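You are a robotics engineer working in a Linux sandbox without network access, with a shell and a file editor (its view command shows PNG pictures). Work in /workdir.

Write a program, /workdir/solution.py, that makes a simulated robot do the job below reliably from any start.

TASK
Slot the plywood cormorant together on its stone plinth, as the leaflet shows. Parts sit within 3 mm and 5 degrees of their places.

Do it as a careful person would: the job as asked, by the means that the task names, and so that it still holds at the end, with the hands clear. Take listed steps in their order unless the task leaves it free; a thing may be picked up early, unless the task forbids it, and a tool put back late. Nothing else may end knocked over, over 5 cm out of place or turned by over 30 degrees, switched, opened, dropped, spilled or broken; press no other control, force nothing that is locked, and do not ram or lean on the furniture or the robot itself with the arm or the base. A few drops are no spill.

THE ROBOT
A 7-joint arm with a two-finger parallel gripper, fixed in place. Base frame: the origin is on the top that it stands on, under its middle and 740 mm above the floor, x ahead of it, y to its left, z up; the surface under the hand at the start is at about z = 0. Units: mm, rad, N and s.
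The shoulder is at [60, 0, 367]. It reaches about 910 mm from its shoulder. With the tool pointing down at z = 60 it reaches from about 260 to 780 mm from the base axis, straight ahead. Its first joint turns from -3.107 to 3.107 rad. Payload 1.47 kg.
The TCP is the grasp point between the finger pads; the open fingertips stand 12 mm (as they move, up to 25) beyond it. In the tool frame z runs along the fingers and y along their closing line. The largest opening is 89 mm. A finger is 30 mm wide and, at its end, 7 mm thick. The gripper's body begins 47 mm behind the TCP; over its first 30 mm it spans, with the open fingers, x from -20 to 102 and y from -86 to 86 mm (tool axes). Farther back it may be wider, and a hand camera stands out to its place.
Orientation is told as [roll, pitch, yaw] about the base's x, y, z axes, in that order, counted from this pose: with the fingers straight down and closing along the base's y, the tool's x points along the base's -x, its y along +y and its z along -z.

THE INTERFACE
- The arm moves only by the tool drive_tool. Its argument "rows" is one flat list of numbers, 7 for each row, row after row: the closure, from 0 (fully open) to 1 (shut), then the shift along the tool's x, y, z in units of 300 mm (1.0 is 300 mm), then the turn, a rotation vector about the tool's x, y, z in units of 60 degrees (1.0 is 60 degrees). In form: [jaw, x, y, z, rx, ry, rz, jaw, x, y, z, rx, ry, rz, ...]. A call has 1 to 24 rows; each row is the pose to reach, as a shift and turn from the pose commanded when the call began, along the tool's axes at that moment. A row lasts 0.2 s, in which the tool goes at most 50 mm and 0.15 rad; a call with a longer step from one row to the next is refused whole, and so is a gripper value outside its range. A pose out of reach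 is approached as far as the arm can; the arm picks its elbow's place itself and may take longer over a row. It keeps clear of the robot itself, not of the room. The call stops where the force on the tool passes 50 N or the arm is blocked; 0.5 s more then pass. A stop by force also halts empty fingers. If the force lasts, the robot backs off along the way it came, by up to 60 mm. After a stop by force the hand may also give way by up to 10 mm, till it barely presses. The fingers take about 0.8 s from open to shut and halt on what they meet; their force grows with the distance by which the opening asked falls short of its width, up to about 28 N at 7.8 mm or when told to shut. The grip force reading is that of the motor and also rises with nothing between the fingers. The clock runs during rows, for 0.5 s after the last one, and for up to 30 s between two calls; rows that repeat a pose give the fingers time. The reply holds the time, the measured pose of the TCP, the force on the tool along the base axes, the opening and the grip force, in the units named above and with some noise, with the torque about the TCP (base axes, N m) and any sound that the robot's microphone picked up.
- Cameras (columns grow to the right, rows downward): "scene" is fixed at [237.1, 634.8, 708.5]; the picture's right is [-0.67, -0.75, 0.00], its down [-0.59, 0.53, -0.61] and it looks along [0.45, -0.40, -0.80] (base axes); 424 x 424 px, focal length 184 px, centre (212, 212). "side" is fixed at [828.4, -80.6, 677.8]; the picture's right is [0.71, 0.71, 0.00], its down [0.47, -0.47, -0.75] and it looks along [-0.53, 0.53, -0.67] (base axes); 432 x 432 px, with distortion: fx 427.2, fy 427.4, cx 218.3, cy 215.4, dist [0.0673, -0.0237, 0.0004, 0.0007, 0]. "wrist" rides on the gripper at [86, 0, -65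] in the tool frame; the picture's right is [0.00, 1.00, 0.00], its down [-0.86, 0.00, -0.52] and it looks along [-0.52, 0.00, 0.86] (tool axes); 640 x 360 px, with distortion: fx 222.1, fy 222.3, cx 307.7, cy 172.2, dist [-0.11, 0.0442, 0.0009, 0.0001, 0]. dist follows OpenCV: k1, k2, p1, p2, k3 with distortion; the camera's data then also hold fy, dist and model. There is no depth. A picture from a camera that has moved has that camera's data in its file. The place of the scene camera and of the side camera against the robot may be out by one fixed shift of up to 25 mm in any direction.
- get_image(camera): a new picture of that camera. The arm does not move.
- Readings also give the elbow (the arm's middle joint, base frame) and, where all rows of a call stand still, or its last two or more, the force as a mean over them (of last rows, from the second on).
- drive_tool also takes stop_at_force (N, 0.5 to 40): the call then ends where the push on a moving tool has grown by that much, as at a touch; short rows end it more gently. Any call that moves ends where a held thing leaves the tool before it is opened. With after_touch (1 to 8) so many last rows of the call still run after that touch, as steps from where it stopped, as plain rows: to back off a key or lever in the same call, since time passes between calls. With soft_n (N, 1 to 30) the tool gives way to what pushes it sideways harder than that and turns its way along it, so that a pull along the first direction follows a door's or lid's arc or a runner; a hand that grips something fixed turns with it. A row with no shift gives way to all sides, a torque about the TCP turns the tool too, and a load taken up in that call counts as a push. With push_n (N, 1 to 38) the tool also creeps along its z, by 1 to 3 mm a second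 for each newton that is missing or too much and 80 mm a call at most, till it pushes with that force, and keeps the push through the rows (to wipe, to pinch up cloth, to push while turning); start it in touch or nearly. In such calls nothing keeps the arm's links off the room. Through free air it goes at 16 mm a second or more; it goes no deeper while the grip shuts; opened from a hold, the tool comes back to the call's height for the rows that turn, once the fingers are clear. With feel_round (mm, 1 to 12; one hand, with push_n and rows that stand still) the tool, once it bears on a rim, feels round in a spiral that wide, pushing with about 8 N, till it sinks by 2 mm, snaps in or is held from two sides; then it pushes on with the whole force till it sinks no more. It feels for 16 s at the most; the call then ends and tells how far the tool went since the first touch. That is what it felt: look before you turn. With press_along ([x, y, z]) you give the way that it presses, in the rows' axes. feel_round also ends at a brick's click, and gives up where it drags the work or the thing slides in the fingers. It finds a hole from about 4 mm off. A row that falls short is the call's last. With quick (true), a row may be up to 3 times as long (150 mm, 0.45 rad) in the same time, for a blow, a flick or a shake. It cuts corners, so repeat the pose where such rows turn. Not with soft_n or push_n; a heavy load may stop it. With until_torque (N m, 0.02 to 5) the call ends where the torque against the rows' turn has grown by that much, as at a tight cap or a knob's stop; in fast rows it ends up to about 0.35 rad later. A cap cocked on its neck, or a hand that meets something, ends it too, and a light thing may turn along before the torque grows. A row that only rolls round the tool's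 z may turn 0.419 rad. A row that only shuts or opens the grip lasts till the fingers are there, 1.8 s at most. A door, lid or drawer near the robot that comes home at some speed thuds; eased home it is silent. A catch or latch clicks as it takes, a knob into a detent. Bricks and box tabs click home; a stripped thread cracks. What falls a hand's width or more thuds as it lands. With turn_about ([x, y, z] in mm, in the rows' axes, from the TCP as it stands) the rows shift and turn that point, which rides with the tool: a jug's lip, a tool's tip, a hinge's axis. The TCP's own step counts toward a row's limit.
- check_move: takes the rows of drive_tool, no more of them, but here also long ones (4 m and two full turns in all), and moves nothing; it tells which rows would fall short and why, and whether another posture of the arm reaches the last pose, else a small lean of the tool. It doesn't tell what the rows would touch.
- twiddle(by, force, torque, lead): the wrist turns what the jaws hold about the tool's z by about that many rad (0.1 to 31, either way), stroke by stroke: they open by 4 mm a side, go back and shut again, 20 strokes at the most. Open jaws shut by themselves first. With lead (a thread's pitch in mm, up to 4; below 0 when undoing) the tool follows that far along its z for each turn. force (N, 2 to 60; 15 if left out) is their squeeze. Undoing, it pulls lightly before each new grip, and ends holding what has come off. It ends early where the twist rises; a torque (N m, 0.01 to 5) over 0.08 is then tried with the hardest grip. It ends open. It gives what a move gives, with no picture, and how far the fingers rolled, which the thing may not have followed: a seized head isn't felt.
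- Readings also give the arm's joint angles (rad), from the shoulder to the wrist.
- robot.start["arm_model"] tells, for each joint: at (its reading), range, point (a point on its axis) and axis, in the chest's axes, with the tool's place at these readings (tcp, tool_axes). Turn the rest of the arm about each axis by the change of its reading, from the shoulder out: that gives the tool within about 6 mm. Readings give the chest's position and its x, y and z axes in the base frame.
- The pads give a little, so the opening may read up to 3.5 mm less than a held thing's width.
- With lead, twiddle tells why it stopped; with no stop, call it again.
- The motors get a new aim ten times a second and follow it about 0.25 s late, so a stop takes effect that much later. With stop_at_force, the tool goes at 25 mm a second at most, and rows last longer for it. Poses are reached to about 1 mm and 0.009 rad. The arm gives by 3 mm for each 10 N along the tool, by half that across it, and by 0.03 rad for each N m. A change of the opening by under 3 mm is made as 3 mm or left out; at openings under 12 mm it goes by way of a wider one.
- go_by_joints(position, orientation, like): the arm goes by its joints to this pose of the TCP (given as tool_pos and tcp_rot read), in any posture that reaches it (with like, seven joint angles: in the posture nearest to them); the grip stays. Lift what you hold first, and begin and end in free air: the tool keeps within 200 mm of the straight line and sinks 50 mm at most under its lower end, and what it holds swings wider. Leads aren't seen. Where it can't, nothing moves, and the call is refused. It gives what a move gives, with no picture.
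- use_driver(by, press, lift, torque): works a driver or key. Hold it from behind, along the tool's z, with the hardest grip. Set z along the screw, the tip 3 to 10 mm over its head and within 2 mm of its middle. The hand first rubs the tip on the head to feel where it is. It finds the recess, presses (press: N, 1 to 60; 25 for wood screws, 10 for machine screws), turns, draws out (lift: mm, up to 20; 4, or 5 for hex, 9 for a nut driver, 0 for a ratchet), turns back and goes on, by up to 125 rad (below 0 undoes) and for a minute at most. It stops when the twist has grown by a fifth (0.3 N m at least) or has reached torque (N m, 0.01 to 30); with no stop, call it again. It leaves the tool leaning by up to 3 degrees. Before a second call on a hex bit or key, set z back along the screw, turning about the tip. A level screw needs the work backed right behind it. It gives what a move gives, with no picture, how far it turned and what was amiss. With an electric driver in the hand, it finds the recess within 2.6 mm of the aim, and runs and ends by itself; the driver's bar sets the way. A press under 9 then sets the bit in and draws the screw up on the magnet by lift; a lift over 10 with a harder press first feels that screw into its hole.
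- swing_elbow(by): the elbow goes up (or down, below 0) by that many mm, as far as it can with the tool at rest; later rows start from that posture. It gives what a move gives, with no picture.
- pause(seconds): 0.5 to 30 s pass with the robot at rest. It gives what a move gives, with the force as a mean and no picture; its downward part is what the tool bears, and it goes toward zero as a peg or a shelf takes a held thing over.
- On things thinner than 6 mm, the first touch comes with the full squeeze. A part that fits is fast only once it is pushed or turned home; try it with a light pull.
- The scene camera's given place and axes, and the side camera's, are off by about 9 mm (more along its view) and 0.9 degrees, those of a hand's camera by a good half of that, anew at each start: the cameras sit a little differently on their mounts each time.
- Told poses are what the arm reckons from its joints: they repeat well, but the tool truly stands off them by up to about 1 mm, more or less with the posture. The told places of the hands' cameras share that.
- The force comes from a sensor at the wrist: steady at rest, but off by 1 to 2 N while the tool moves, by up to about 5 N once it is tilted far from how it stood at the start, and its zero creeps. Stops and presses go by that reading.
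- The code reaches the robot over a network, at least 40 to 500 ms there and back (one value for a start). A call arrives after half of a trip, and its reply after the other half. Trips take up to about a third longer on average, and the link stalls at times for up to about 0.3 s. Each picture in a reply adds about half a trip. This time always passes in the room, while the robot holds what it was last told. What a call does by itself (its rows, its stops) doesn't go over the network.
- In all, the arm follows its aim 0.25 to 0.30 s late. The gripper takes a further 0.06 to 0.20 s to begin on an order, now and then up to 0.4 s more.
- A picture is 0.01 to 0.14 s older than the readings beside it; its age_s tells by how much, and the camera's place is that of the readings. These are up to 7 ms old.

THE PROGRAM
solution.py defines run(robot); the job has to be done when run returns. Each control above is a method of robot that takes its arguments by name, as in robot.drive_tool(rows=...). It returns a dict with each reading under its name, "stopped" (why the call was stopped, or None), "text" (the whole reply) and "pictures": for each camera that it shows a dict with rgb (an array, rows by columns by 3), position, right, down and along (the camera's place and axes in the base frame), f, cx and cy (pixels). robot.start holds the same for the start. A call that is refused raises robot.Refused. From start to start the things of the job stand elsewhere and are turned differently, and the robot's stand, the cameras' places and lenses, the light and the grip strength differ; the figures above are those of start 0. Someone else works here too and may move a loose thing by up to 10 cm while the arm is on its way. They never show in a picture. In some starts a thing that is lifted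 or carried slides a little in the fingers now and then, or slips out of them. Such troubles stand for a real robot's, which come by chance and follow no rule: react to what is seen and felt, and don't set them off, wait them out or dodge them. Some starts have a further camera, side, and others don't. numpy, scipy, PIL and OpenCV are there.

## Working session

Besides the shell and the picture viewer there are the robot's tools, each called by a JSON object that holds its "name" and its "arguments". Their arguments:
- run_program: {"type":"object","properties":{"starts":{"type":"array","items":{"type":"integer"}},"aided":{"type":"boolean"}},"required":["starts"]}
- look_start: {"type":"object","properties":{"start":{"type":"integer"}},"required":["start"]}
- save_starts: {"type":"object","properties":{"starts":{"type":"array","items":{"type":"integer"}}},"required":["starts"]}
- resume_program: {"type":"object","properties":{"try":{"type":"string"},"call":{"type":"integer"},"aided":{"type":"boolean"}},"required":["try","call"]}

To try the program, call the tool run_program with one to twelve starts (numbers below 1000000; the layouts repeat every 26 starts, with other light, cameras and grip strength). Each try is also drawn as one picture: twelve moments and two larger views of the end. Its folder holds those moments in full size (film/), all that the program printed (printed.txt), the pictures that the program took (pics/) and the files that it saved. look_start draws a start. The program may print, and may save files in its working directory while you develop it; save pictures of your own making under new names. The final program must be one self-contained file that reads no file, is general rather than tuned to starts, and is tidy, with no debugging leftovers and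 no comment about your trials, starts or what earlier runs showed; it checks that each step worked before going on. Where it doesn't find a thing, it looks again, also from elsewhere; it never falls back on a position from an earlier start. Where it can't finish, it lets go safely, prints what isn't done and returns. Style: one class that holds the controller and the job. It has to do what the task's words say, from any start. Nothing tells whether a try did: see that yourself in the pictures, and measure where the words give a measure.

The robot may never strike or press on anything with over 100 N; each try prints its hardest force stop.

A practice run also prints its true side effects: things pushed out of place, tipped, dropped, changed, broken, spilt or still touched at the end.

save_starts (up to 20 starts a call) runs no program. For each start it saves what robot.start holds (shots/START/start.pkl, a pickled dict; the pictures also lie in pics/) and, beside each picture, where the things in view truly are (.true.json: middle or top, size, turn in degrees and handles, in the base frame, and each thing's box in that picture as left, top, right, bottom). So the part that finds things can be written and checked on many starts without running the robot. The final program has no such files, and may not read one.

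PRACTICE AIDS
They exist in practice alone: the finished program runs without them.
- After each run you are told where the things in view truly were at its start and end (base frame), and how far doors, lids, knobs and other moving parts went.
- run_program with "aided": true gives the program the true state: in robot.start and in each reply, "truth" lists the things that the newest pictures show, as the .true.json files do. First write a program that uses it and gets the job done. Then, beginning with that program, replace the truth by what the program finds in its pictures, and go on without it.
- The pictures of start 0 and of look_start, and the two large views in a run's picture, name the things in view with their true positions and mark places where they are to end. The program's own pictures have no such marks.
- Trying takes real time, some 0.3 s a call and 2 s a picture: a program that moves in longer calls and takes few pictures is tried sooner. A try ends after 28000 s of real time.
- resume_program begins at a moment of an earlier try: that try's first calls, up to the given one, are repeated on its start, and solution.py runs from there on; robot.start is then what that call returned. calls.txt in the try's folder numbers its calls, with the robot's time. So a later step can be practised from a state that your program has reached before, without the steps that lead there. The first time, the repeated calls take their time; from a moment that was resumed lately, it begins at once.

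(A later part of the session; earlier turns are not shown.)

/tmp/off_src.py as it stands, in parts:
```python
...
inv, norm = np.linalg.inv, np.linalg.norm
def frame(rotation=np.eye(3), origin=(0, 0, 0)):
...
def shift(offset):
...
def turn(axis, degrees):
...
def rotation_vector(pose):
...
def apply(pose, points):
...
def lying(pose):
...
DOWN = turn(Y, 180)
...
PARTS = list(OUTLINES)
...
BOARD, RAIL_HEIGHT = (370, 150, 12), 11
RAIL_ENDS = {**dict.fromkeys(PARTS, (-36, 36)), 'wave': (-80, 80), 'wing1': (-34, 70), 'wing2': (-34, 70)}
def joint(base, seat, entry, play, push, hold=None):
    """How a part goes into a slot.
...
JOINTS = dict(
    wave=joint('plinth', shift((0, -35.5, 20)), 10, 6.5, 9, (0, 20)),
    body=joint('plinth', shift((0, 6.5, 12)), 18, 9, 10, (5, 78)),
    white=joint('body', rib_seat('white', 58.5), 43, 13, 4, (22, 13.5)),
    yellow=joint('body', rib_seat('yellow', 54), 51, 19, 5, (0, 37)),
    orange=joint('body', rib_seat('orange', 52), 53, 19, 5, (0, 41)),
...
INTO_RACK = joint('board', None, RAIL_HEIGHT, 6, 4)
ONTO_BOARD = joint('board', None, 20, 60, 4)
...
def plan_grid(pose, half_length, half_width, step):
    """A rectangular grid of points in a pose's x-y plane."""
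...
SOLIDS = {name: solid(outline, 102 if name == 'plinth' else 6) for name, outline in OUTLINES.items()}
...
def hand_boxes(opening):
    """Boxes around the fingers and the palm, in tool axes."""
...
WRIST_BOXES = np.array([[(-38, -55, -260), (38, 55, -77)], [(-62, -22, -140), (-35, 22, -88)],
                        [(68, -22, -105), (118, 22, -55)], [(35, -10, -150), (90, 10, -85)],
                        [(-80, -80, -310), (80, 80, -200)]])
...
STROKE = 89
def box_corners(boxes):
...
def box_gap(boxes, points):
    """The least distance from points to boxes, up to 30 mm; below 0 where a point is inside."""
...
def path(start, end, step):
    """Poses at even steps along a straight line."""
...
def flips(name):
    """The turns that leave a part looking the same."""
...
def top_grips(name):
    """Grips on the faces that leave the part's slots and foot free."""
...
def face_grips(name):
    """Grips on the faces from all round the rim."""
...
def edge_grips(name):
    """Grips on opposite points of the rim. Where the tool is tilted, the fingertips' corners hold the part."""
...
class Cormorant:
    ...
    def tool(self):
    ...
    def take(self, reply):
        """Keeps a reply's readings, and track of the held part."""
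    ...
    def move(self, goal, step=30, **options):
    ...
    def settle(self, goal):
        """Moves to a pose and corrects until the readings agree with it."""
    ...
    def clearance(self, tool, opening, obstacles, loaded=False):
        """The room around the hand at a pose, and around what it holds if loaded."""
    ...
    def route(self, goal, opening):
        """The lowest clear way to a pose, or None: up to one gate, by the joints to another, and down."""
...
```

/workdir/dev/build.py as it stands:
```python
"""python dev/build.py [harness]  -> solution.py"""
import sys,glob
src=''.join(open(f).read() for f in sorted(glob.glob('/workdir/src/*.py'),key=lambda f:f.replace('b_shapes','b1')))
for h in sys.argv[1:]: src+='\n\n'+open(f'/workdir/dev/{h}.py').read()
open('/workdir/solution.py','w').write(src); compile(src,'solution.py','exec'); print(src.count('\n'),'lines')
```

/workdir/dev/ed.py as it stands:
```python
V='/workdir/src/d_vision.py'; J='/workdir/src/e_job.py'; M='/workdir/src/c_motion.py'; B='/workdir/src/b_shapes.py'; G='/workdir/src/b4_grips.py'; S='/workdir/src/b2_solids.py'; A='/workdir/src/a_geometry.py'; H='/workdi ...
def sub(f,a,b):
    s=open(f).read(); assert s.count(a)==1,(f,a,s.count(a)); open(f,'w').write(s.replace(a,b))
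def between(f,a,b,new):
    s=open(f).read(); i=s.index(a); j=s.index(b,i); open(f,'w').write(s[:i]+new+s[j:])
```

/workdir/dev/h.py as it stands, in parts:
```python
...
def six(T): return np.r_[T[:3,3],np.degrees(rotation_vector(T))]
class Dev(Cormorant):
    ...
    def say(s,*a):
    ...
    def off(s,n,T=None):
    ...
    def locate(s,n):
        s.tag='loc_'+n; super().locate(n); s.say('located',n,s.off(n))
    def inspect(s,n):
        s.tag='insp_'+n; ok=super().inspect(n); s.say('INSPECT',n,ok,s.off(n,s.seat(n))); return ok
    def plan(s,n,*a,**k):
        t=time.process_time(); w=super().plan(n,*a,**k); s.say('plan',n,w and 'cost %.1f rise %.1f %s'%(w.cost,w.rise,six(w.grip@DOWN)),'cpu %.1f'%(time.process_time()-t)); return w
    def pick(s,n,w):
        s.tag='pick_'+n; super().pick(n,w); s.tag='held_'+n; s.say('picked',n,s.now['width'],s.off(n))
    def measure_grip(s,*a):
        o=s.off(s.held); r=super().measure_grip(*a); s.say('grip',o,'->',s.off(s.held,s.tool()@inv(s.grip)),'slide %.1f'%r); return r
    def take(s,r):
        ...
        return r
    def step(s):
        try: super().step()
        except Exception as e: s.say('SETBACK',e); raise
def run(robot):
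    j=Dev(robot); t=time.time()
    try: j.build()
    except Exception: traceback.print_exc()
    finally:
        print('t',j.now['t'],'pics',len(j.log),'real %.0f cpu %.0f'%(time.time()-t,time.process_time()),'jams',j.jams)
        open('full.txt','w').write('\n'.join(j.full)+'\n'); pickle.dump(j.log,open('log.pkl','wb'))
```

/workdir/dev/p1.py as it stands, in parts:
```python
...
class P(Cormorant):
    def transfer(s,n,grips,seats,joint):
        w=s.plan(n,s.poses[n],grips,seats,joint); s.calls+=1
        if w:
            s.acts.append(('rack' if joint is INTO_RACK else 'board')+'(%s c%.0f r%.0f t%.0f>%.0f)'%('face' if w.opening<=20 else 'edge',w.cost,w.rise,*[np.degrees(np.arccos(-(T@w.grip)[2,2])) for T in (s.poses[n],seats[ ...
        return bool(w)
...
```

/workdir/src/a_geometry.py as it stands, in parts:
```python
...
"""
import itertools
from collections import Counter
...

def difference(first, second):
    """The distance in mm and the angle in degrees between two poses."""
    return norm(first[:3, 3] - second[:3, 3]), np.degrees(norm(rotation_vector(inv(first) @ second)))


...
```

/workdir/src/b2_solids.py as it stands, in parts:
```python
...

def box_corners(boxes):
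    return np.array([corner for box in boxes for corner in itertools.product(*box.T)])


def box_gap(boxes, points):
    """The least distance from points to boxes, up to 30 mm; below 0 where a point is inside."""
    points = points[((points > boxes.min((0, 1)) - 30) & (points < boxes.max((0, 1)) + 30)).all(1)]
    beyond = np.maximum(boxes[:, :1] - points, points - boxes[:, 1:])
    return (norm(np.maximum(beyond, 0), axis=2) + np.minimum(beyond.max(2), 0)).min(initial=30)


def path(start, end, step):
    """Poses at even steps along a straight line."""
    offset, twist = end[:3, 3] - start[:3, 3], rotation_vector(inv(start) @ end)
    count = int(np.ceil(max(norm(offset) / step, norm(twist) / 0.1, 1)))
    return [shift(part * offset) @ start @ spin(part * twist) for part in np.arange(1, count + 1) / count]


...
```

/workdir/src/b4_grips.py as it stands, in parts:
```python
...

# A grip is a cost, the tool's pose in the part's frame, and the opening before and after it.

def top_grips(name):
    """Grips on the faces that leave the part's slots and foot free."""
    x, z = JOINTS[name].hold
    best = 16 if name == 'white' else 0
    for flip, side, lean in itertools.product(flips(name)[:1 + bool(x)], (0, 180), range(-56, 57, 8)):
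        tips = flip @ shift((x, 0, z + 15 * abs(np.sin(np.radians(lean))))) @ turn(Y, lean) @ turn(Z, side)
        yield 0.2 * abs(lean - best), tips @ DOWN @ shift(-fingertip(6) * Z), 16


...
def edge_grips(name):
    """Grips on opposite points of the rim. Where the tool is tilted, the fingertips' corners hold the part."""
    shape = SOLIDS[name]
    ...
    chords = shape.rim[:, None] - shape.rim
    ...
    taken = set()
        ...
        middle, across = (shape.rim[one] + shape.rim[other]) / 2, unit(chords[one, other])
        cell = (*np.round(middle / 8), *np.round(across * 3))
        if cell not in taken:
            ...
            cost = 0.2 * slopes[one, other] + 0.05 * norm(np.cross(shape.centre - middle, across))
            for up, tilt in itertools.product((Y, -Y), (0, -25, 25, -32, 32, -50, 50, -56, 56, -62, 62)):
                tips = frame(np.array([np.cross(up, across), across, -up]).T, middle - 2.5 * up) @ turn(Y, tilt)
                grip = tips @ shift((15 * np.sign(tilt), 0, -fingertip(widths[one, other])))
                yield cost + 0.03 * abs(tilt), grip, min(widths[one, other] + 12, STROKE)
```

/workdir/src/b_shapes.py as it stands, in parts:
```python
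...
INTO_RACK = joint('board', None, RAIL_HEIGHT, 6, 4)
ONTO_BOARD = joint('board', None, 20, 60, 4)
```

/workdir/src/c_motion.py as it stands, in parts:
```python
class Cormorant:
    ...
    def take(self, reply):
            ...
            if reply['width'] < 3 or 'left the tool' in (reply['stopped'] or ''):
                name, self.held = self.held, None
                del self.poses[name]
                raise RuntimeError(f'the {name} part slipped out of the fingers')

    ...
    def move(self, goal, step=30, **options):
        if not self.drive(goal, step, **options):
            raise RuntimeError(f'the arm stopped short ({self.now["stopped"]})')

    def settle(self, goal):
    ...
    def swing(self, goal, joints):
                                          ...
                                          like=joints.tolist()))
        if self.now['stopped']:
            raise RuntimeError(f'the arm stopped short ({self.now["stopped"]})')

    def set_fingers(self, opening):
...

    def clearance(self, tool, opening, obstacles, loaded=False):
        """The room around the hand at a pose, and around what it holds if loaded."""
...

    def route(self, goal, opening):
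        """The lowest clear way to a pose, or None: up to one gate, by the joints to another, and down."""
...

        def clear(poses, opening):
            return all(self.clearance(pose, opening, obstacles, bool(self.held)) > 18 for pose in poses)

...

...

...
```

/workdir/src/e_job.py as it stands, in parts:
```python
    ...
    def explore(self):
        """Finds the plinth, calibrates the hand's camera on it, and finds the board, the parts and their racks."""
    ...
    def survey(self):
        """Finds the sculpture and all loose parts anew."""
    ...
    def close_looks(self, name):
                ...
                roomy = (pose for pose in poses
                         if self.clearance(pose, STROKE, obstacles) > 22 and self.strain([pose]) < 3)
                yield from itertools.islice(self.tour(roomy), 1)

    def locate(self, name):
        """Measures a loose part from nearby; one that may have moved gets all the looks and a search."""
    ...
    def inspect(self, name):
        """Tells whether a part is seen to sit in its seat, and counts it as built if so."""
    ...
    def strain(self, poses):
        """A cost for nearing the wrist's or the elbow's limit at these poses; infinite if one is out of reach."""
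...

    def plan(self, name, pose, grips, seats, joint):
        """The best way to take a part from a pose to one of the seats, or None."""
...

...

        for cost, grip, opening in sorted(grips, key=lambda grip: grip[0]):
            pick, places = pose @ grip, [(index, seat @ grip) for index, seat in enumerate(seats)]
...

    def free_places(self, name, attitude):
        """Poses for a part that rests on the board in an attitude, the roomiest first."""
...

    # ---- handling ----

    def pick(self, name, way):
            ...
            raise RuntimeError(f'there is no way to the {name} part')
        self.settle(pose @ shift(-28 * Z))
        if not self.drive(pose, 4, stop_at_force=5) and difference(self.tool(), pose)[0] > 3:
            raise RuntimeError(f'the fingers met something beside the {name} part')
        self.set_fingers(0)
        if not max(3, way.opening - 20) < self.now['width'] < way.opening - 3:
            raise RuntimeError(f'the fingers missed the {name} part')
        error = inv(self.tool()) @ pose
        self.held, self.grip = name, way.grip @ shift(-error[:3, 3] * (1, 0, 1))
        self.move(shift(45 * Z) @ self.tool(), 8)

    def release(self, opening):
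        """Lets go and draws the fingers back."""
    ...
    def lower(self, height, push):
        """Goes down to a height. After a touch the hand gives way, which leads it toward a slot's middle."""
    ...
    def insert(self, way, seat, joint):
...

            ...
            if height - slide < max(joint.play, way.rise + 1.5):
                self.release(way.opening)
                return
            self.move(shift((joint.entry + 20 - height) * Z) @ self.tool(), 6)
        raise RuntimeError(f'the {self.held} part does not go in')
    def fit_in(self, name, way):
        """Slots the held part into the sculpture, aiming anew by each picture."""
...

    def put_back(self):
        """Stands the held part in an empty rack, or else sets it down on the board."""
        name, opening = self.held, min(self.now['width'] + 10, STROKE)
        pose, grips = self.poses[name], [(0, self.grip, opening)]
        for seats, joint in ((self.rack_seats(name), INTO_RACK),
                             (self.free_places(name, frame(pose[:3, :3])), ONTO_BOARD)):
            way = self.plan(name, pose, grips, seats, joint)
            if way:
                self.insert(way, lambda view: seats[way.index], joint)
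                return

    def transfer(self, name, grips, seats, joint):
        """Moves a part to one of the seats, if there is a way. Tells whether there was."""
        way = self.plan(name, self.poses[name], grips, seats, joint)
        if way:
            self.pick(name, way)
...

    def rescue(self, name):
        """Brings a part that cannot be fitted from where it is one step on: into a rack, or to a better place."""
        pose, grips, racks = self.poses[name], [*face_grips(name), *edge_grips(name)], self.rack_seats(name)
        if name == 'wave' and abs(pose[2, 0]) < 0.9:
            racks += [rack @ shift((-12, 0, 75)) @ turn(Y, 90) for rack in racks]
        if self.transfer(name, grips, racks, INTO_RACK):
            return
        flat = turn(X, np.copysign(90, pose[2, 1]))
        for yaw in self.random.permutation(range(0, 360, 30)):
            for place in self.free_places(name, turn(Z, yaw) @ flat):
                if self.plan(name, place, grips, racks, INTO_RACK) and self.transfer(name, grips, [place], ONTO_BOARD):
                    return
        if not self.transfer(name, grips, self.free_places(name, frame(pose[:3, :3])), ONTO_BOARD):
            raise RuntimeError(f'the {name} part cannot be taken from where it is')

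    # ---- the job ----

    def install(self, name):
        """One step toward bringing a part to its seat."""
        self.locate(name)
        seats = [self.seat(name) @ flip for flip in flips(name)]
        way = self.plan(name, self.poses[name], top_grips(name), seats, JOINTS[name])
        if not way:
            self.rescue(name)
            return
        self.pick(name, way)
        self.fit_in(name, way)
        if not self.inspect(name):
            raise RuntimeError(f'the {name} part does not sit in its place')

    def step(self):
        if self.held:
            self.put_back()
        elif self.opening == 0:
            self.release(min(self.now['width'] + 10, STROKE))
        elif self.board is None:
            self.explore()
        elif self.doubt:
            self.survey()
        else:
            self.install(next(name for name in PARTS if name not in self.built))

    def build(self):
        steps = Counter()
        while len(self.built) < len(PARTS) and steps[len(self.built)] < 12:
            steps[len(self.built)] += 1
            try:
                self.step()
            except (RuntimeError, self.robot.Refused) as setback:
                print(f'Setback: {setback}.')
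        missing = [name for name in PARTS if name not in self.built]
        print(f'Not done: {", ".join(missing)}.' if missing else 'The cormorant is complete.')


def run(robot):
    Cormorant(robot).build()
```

```bash
cd /workdir/dev; python - <<'E'
from ed import *
sub(B,"ONTO_BOARD = joint('board', None, 20, 60, 4)","ONTO_BOARD = joint('board', None, 20, 30, 4)")
sub(A,"def difference(",'''def tilt(pose):
    """The angle in degrees between a pose's z and straight up."""
    return np.degrees(np.arccos(np.clip(pose[..., 2, 2], -1, 1)))


def difference(''')
between(S,"def box_gap(","def path(",'''def box_gap(boxes, points, most):
    """The least distance from points to boxes, up to the most; below 0 where a point is inside."""
    for box in boxes:
        near = points
        for axis in (2, 0, 1):
            near = near[(near[:, axis] > box[0, axis] - most) & (near[:, axis] < box[1, axis] + most)]
        if len(near):
            beyond = np.maximum(box[0] - near, near - box[1])
            most = min(most, (norm(np.maximum(beyond, 0), axis=1) + np.minimum(beyond.max(1), 0)).min())
    return most


''')
between(S,"def box_corners(","def box_gap(","")
between(M,"    def clearance(","    def route(",'''    def clearance(self, tool, opening, obstacles, most, loaded=False):
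        """The room around the hand at a pose, and around what it holds if loaded, up to the most."""
        solids = [(tool, hand_boxes(opening)), (tool, WRIST_BOXES)]
        if loaded:
            solids.append((tool @ inv(self.grip), SOLIDS[self.held].box[None]))
        for pose, boxes in solids:
            lowest = (boxes * pose[2, :3]).min(1).sum(1).min() + pose[2, 3]
            most = min(most, lowest - self.ground - self.headroom)
            if most > 0:
                points, low, high = apply(inv(pose), obstacles), boxes.min((0, 1)) - most, boxes.max((0, 1)) + most
                most = box_gap(boxes, points[(points[:, 1] > low[1]) & (points[:, 1] < high[1])], most)
        return most

''')
sub(M,"self.clearance(pose, opening, obstacles, bool(self.held)) > 18","self.clearance(pose, opening, obstacles, 19, bool(self.held)) > 18")
sub(J,"self.clearance(pose, STROKE, obstacles) > 22","self.clearance(pose, STROKE, obstacles, 23) > 22")
s=open(G).read(); s=s.replace("for up, tilt in","for up, lean in").replace("turn(Y, tilt)","turn(Y, lean)").replace("np.sign(tilt)","np.sign(lean)").replace("cost + 0.03 * abs(tilt), grip","cost, grip")
s=s.replace("cell = (*np.round(middle / 8), *np.round(across * 3))","cell = (*np.round(middle / 5), *np.round(across * 3))")
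s=s.replace("# A grip is a cost",'''def stances(name):
    """Poses in which a part rests on its rim over the origin: upright, or rolled by up to a right angle."""
    shape = SOLIDS[name]
    for roll in (0, 30, -30, 60, -60, 90, -90):
        x, _, z = apply(turn(Y, roll), shape.rim - shape.centre).T
        foot = x[z < z.min() + 1.5]
        if foot.min() < 3 and foot.max() > -3:
            yield shift(-z.min() * Z) @ turn(Y, roll) @ shift(-shape.centre)


# A grip is a cost''')
open(G,'w').write(s)
between(J,"    def plan(","    def free_places(",'''    def crowding(self, poses, opening, obstacles):
        """A cost for the hand's nearness to things at these poses; infinite if it would touch one."""
        gap = 5
        for pose in poses:
            gap = self.clearance(pose, opening, obstacles, gap)
            if gap < 0.5:
                return np.inf
        return 2 * (5 - gap)

    def plan(self, name, pose, grips, seats, joint):
        """A good way to take a part from a pose to one of the seats, or None."""
        costs, holds, openings = map(np.array, zip(*grips))
        others = self.obstacles(name)
        around = np.vstack([others, apply(pose, SOLIDS[name].cloud)])

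        @functools.cache
        def taking(index):
            pick, opening = pose @ holds[index], openings[index]
            ready = pick @ shift(-45 * Z)
            cost = self.crowding([pick, pick @ shift(-20 * Z), ready, shift(50 * Z) @ ready], opening, around)
            if cost < np.inf:
                cost += self.crowding([shift(height * Z) @ pick for height in (15, 45, 90)], opening, others)
            return cost if cost < np.inf and self.strain([pick, ready]) < np.inf else np.inf

        def placing(place, opening):
            rise = 0
            while rise <= joint.play:
                gap = self.clearance(shift(rise * Z) @ place, opening, others, 2)
                if gap > 1.8:
                    stations = [shift(height * Z) @ place for height in (rise + 5, 30, 50, 70, 95)]
                    return 0.3 * rise + self.crowding(stations, opening, others), rise
                rise += 2 - gap
            return np.inf, rise

        seats = np.reshape(seats, (-1, 4, 4))
        leans = 180 - np.minimum(tilt(pose @ holds), tilt(seats[:, None] @ holds))
        floors = np.where(leans < 65, costs + 0.15 * (np.maximum(leans - 35, 0) + tilt(seats)[:, None]), np.inf)
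        best, limit = None, np.inf
        for seat, index in zip(*np.unravel_index(floors.argsort(axis=None), floors.shape)):
            if floors[seat, index] >= limit:
                break
            cost, grip = floors[seat, index] + taking(index), holds[index]
            if cost < limit:
                pick, place = pose @ grip, seats[seat] @ grip
                extra, rise = placing(place, openings[index])
                if cost + extra < limit:
                    cost += extra + self.strain([place, shift(50 * Z) @ place, shift(45 * Z) @ pick, pick])
                    if cost < limit:
                        best = SimpleNamespace(cost=cost, grip=grip, opening=openings[index], index=seat, rise=rise)
                        limit = cost - 0.3
        return best

    def rack_seats(self, name, least=-1):
        """Poses for a part in its own and other empty racks: upright, or with its z rising by more than least."""
        def empty(rack):
            return all(norm(apply(pose, SOLIDS[other].centre)[:2] - rack[:2, 3]) > 35
                       for other, pose in self.poses.items() if other != name)

        racks = [rack @ shift(np.mean(RAIL_ENDS[other]) * X) for other, rack in self.racks.items()
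                 if other == name or name != 'body']
        racks = sorted(filter(empty, racks), key=lambda rack: abs(norm(rack[:2, 3]) - 500))
        return [rack @ turn(Z, flip) @ stance for rack in racks[:3] for flip in (0, 180)
                for stance in stances(name) if stance[2, 2] > min(least, 0.99)]

''')
sub(A,"import itertools","import functools\nimport itertools")
between(J,"    def rescue(","    # ---- the job",'''    def rescue(self, name):
        """Brings a part that cannot be fitted from where it is one step on: into a rack, or to a better place."""
        pose, grips = self.poses[name], [*face_grips(name), *edge_grips(name)]
        racks = self.rack_seats(name, -1 if lying(pose) else pose[2, 2] + 0.2)
        if self.transfer(name, grips, racks, INTO_RACK):
            return
        flat = turn(X, np.copysign(90, pose[2, 1]))
        for yaw in self.random.permutation(range(0, 360, 45)):
            place = self.free_place(name, turn(Z, yaw) @ flat)
            if self.plan(name, pose, grips, [place], ONTO_BOARD) and self.plan(name, place, grips, racks, INTO_RACK):
                break
        else:
            place = self.free_place(name, frame(pose[:3, :3]))
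        if not self.transfer(name, grips, [place], ONTO_BOARD):
            raise RuntimeError(f'the {name} part cannot be taken from where it is')

''')
between(J,"    def free_places(","    # ---- handling",'''    def free_place(self, name, attitude):
        """A roomy pose for a part that rests on the board in an attitude."""
        shape, obstacles = SOLIDS[name], self.obstacles(name)
        points = apply(attitude, shape.cloud - shape.centre)
        low = cKDTree(obstacles[obstacles[:, 2] < 150, :2])
        places = plan_grid(self.board, BOARD[0] - 50, BOARD[1] - 45, 15).reshape(-1, 3)
        room = low.query(places[:, None, :2] + points[::len(points) // 40, :2])[0].min(1)
        merit = np.minimum(room, 40) - 0.03 * abs(norm(places[:, :2], axis=1) - 480)
        place = places[(merit + self.random.normal(0, 2, len(room))).argmax()]
        return shift(place - points[:, 2].min() * Z) @ attitude @ shift(-shape.centre)

''')
sub(J,"(self.free_places(name, frame(pose[:3, :3])), ONTO_BOARD)","([self.free_place(name, frame(pose[:3, :3]))], ONTO_BOARD)")
E
sed -i "s/'(%s c%.0f r%.0f t%.0f>%.0f)'%('face' if w.opening<=20 else 'edge',w.cost,/'(%s a%.0f c%.0f r%.0f t%.0f>%.0f)'%('face' if w.opening<=20 else 'edge',tilt(seats[w.index]),w.cost-.15*tilt(seats[w.index]),/" p1.py
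export OMP_NUM_THREADS=1; time (timeout 550 python p1.py 0 & timeout 550 python p1.py 1; wait)
```

```text
11 orange 55 [158. 120.  19.] rack(edge a0 c1 r0 t21>34) OK 1s
11 tail 0 [192.  67.  24.] rack(face a30 c7 r0 t1>40) OK 2s
11 white 0 [185.  60.  22.] rack(face a90 c7 r0 t33>43) rack(edge a60 c6 r5 t28>40) rack(edge a30 c7 r3 t28>39) OK 7s
12 brown 89 [-133.  -33.    4.] board(edge a90 c6 r0 t1>0) rack(edge a90 c17 r0 t50>40) OK 10s
12 red 70 [-142.  -82.   13.] rack(edge a60 c8 r3 t51>57) OK 1s
11 wing2 61 [  9. 103.  26.] board(edge a90 c8 r0 t29>0) rack(edge a0 c15 r2 t50>47) OK 25s
12 body 85 [102.  51.  14.] rack(edge a90 c10 r0 t29>59) rack(edge a0 c11 r0 t39>65) OK 7s
12 orange 78 [-174.  -66.   11.] rack(edge a30 c9 r6 t20>58) OK 3s
14 brown 89 [131.  77.   9.] board(edge a90 c2 r0 t1>0) rack(edge a0 c20 r5 t50>40) OK 11s
14 red 90 [136.  67.   4.] board(edge a90 c5 r0 t32>32) rack(edge a0 c15 r6 t50>40) OK 13s
14 wave 69 [-177.   91.   12.] board(edge a90 c19 r1 t21>0) rack(edge a90 c17 r0 t50>40) OK 17s
14 wing1 90 [-7. 79. 33.] rack(edge a0 c16 r6 t32>61) OK 5s
15 tail 89 [-288.   34.   16.] board(edge a90 c3 r0 t1>0) rack(edge a30 c18 r2 t32>58) OK 13s
15 wing1 62 [232.   0.  31.] rack(edge a0 c8 r0 t29>37) OK 2s
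2 tail 79 [-183.    6.   16.] board(edge a90 c2 r0 t28>25) rack(edge a0 c15 r6 t50>46) OK 6s
2 wing1 0 [277. -10.  38.] board(face a148 c9 r0 t8>8) board(face a148 c6 r0 t4>4) board(face a148 c6 r0 t4>4) board(face a148 c6 r0 t4>4) 38s
2 yellow 78 [-141.   17.   11.] rack(edge a30 c12 r6 t44>42) OK 4s
12 wave 88 [ 195. -136.    4.] rack(edge a90 c14 r0 t51>41) board(edge a90 c5 r0 t29>29) OK 153s
12 wing2 82 [232.   3.  20.] board(edge a90 c5 r0 t24>25) rack(edge a0 c15 r0 t50>47) OK 41s
5 wing1 82 [243.  86.  10.] board(edge a90 c3 r0 t19>25) rack(edge a0 c22 r3 t56>34) OK 52s
5 yellow 89 [ 2. 96.  4.] rack(edge a30 c11 r1 t49>40) OK 3s
14 body 90 [-68.  -1.  33.] rack(edge a0 c11 r0 t50>40) OK 7s
8 tail 77 [-335.   13.   11.] rack(edge a0 c13 r6 t61>46) OK 2s
14 white 35 [206. 122.  20.] board(edge a90 c13 r17 t12>50) rack(edge a0 c19 r4 t50>42) OK 28s
8 wing1 68 [-21.  46.  22.] board(edge a90 c2 r0 t12>25) rack(edge a0 c22 r3 t56>34) OK 37s
15 brown 89 [-192. -140.    4.] board(edge a90 c6 r0 t24>25) rack(edge a90 c17 r0 t50>40) OK 19s
9 brown 90 [-154.  -65.    4.] board(edge a90 c10 r0 t25>25) rack(edge a60 c19 r3 t56>35) OK 10s
9 red 0 [-35. -28.  90.] rack(edge a0 c1 r0 t28>28) OK 1s
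9 wing2 90 [155.  -4.   4.] rack(edge a0 c19 r0 t32>58) OK 2s
15 red 76 [-296.  -78.   10.] rack(edge a30 c6 r0 t40>40) OK 7s
15 wing2 90 [232.   7.  15.] board(edge a90 c8 r0 t32>32) rack(edge a0 c20 r4 t32>58) OK 46s
2 white 64 [-307.  -92.   14.] board(edge a90 c11 r0 t26>0) rack(edge a60 c20 r6 t50>46) OK 23s
5 tail 75 [-172.    7.   10.] board(edge a90 c12 r0 t40>32) rack(edge a0 c15 r0 t50>40) OK 10s
6 wing1 64 [-96.  43.  21.] rack(edge a0 c21 r0 t52>63) OK 2s
8 white 90 [-115. -105.    5.] rack(edge a60 c13 r2 t50>43) OK 4s
8 yellow 75 [-194.   15.   12.] rack(edge a60 c12 r4 t51>59) OK 2s
9 tail 74 [-246.  -13.   12.] rack(edge a0 c3 r0 t35>40) OK 1s
9 yellow 76 [-196.   70.   10.] board(edge a90 c1 r0 t11>25) rack(edge a0 c14 r1 t50>40) OK 13s
real	6m12.411s
user	10m31.870s
sys	0m0.803s
```

```bash
cd /workdir/dev; python - <<'E'
from ed import *
sub(M,"""                name, self.held = self.held, None
                del self.poses[name]
""","""                name, self.held, self.doubt = self.held, None, True
                del self.poses[name]
""")
sub(M,"""        if not self.drive(goal, step, **options):
            raise""","""        if not self.drive(goal, step, **options):
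            self.doubt = True
            raise""")
sub(M,"""        if self.now['stopped']:
            raise""","""        if self.now['stopped']:
            self.doubt = True
            raise""")
sub(J,"""        self.settle(pose @ shift(-28 * Z))
""","""        self.handled.add(name)
        self.settle(pose @ shift(-28 * Z))
""")
sub(J,"""> 3:
            raise RuntimeError(f'the fingers met""","""> 3:
            self.release(way.opening)
            raise RuntimeError(f'the fingers met""")
sub(J,"""way.opening - 3:
            raise RuntimeError(f'the fingers missed""","""way.opening - 3:
            self.release(way.opening)
            raise RuntimeError(f'the fingers missed""")
sub(J,"self.move(shift(45 * Z) @ self.tool(), 8)","self.move(shift(45 * Z) @ self.tool(), 5, stop_at_force=15)")
between(J,"    def put_back(","    def transfer(",'''    def put_back(self):
        """Stands the held part in an empty rack or, failing that, sets it down wherever it can."""
        name, opening = self.held, min(self.now['width'] + 10, STROKE)
        self.drive(shift(20 * Z) @ self.tool(), 5, stop_at_force=15)
        place = self.free_place(name, frame(self.poses[name][:3, :3]))
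        for seats, joint in ((self.rack_seats(name), INTO_RACK), ([place], ONTO_BOARD)):
            way = self.held and self.plan(name, self.poses[name], [(0, self.grip, opening)], seats, joint)
            if way:
                self.attempt(self.insert, way, lambda view: seats[way.index], joint)
        if self.held:
            self.lower(self.ground, ONTO_BOARD.push)
            self.release(opening)
            self.doubt = True

''')
between(J,"    def install(","def run(",'''    def install(self, name):
        """One step toward bringing a part to its seat."""
        centre = SOLIDS[name].centre
        if name in self.poses and norm(apply(self.poses[name] - self.seat(name), centre)) < 10 and self.inspect(name):
            return
        self.locate(name)
        seats = [self.seat(name) @ flip for flip in flips(name)]
        way = self.plan(name, self.poses[name], top_grips(name), seats, JOINTS[name])
        if not way:
            self.rescue(name)
            return
        self.pick(name, way)
        self.fit_in(name, way)
        if not self.inspect(name):
            raise RuntimeError(f'the {name} part does not sit in its place')

    def let_go(self):
        """Frees the fingers after a setback."""
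        if self.held:
            self.put_back()
        elif self.opening == 0:
            self.release(min(self.now['width'] + 14, STROKE))

    def step(self):
        self.let_go()
        if self.board is None:
            self.explore()
        if self.doubt:
            self.survey()
        self.install(PARTS[len(self.built)])

    def attempt(self, action, *arguments):
        try:
            action(*arguments)
        except (RuntimeError, self.robot.Refused) as setback:
            print(f'Setback: {setback}.')

    def build(self):
        steps = Counter()
        while len(self.built) < len(PARTS) and steps[len(self.built)] < 14:
            steps[len(self.built)] += 1
            self.attempt(self.step)
        self.attempt(self.let_go)
        self.attempt(self.drive, shift(max(0, 330 - self.tool()[2, 3]) * Z) @ self.tool(), 30)
        missing = PARTS[len(self.built):]
        print(f'Not done: {", ".join(missing)}.' if missing else 'The cormorant is complete.')


''')
sub(H,"""    def step(s):
        try: super().step()
        except Exception as e: s.say('SETBACK',e); raise
""","""    def attempt(s,f,*a):
        try: f(*a)
        except (RuntimeError,s.robot.Refused) as e: s.say('SETBACK',e); s.story.append('!'+str(e).replace('the ','')[:34])
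    story=[]
    def transfer(s,n,g,seats,j):
        s.joint=j; s.seats=seats; ok=super().transfer(n,g,seats,j); s.joint=None; return ok
    joint=None
""")
sub(H,"s.tag='pick_'+n; super().pick(n,w);","s.tag='pick_'+n\n        if s.joint: s.story.append('%s>%s%.0f'%('face' if w.opening<=20 else 'edge','rack' if s.joint is INTO_RACK else 'board',tilt(s.seats[w.index]))); s.say('TRANSFER',n,s.story[-1],'tilts',180-tilt(s.poses[n]@w.grip),180-tilt(s.seats[w.index]@w.grip),'open',w.opening); s.joint=None\n        super().pick(n,w);")
sub(H,"s.say('located',n,s.off(n))","s.say('located',n,s.off(n),'est tilt %.0f lean %.0f'%(tilt(s.poses[n]),np.degrees(np.arcsin(abs(s.poses[n][2,1])))),apply(inv(s.board)@s.poses[n],SOLIDS[n].centre))")
sub(H,"s.say('INSPECT',n,ok,s.off(n,s.seat(n))); return ok","s.say('INSPECT',n,ok,s.off(n,s.seat(n))); s.story+=[n+'.']*(ok and n in s.troubled); return ok\n    troubled=set()")
sub(H,"        print('t',j.now['t'],","        print(' '.join(j.story)); print('t',j.now['t'],")
sub(H,"def run(robot):\n    j=Dev(robot)","HARNESS=[Dev]\ndef run(robot):\n    j=HARNESS[-1](robot)")
sub(H,"w.cost,w.rise,six(w.grip@DOWN)),'cpu %.1f'%(time.process_time()-t))","w.cost,w.rise,six(w.grip@DOWN)),'cpu %.1f'%(time.process_time()-t))")
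E
cat > drop.py <<'E'
class Drop(Dev):
    dropping=None
    def drive(s,goal,step,via=(),**k):
        if s.held not in s.plans or not len(via): return super().drive(goal,step,via=via,**k)
        d=s.plans.pop(s.held); c=[s.tool(),*via,goal]; P=[p for a,b in zip(c,c[1:]) for p in path(a,b,step)]
        i=int(np.clip(d*len(P),0,len(P)-1))
        if i>15: super().drive(P[i-12],step,via=P[:i-12]); P=P[i-11:]; i=11
        P=[s.tool()] if d<0 else P[:i+3]
        rows=[(1 if j<i else .8,*e[:3,3]/300,*rotation_vector(e)*3/np.pi) for j,e in enumerate(inv(s.tool())@np.array(P+P[-1:]*2))]
        n,s.held=s.held,None; s.take(s.robot.drive_tool(rows=np.ravel(rows).tolist())); del s.poses[n]; s.doubt=True; s.troubled.add(n)
        s.say('DROP',n,'%.2f'%d,s.tool()[:3,3]); raise RuntimeError('DROP '+n)
    def build(s):
        rng=np.random.default_rng(int(abs(sum(s.now['joint angles']))*1e4+s.now['pictures']['wrist']['rgb'].sum()))
        s.plans={n:rng.uniform(0,1) for n in rng.choice(PARTS,4,replace=False)}; super().build()
HARNESS.append(Drop)
E
cd ..; python dev/build.py h drop
```

```text
1329 lines
```

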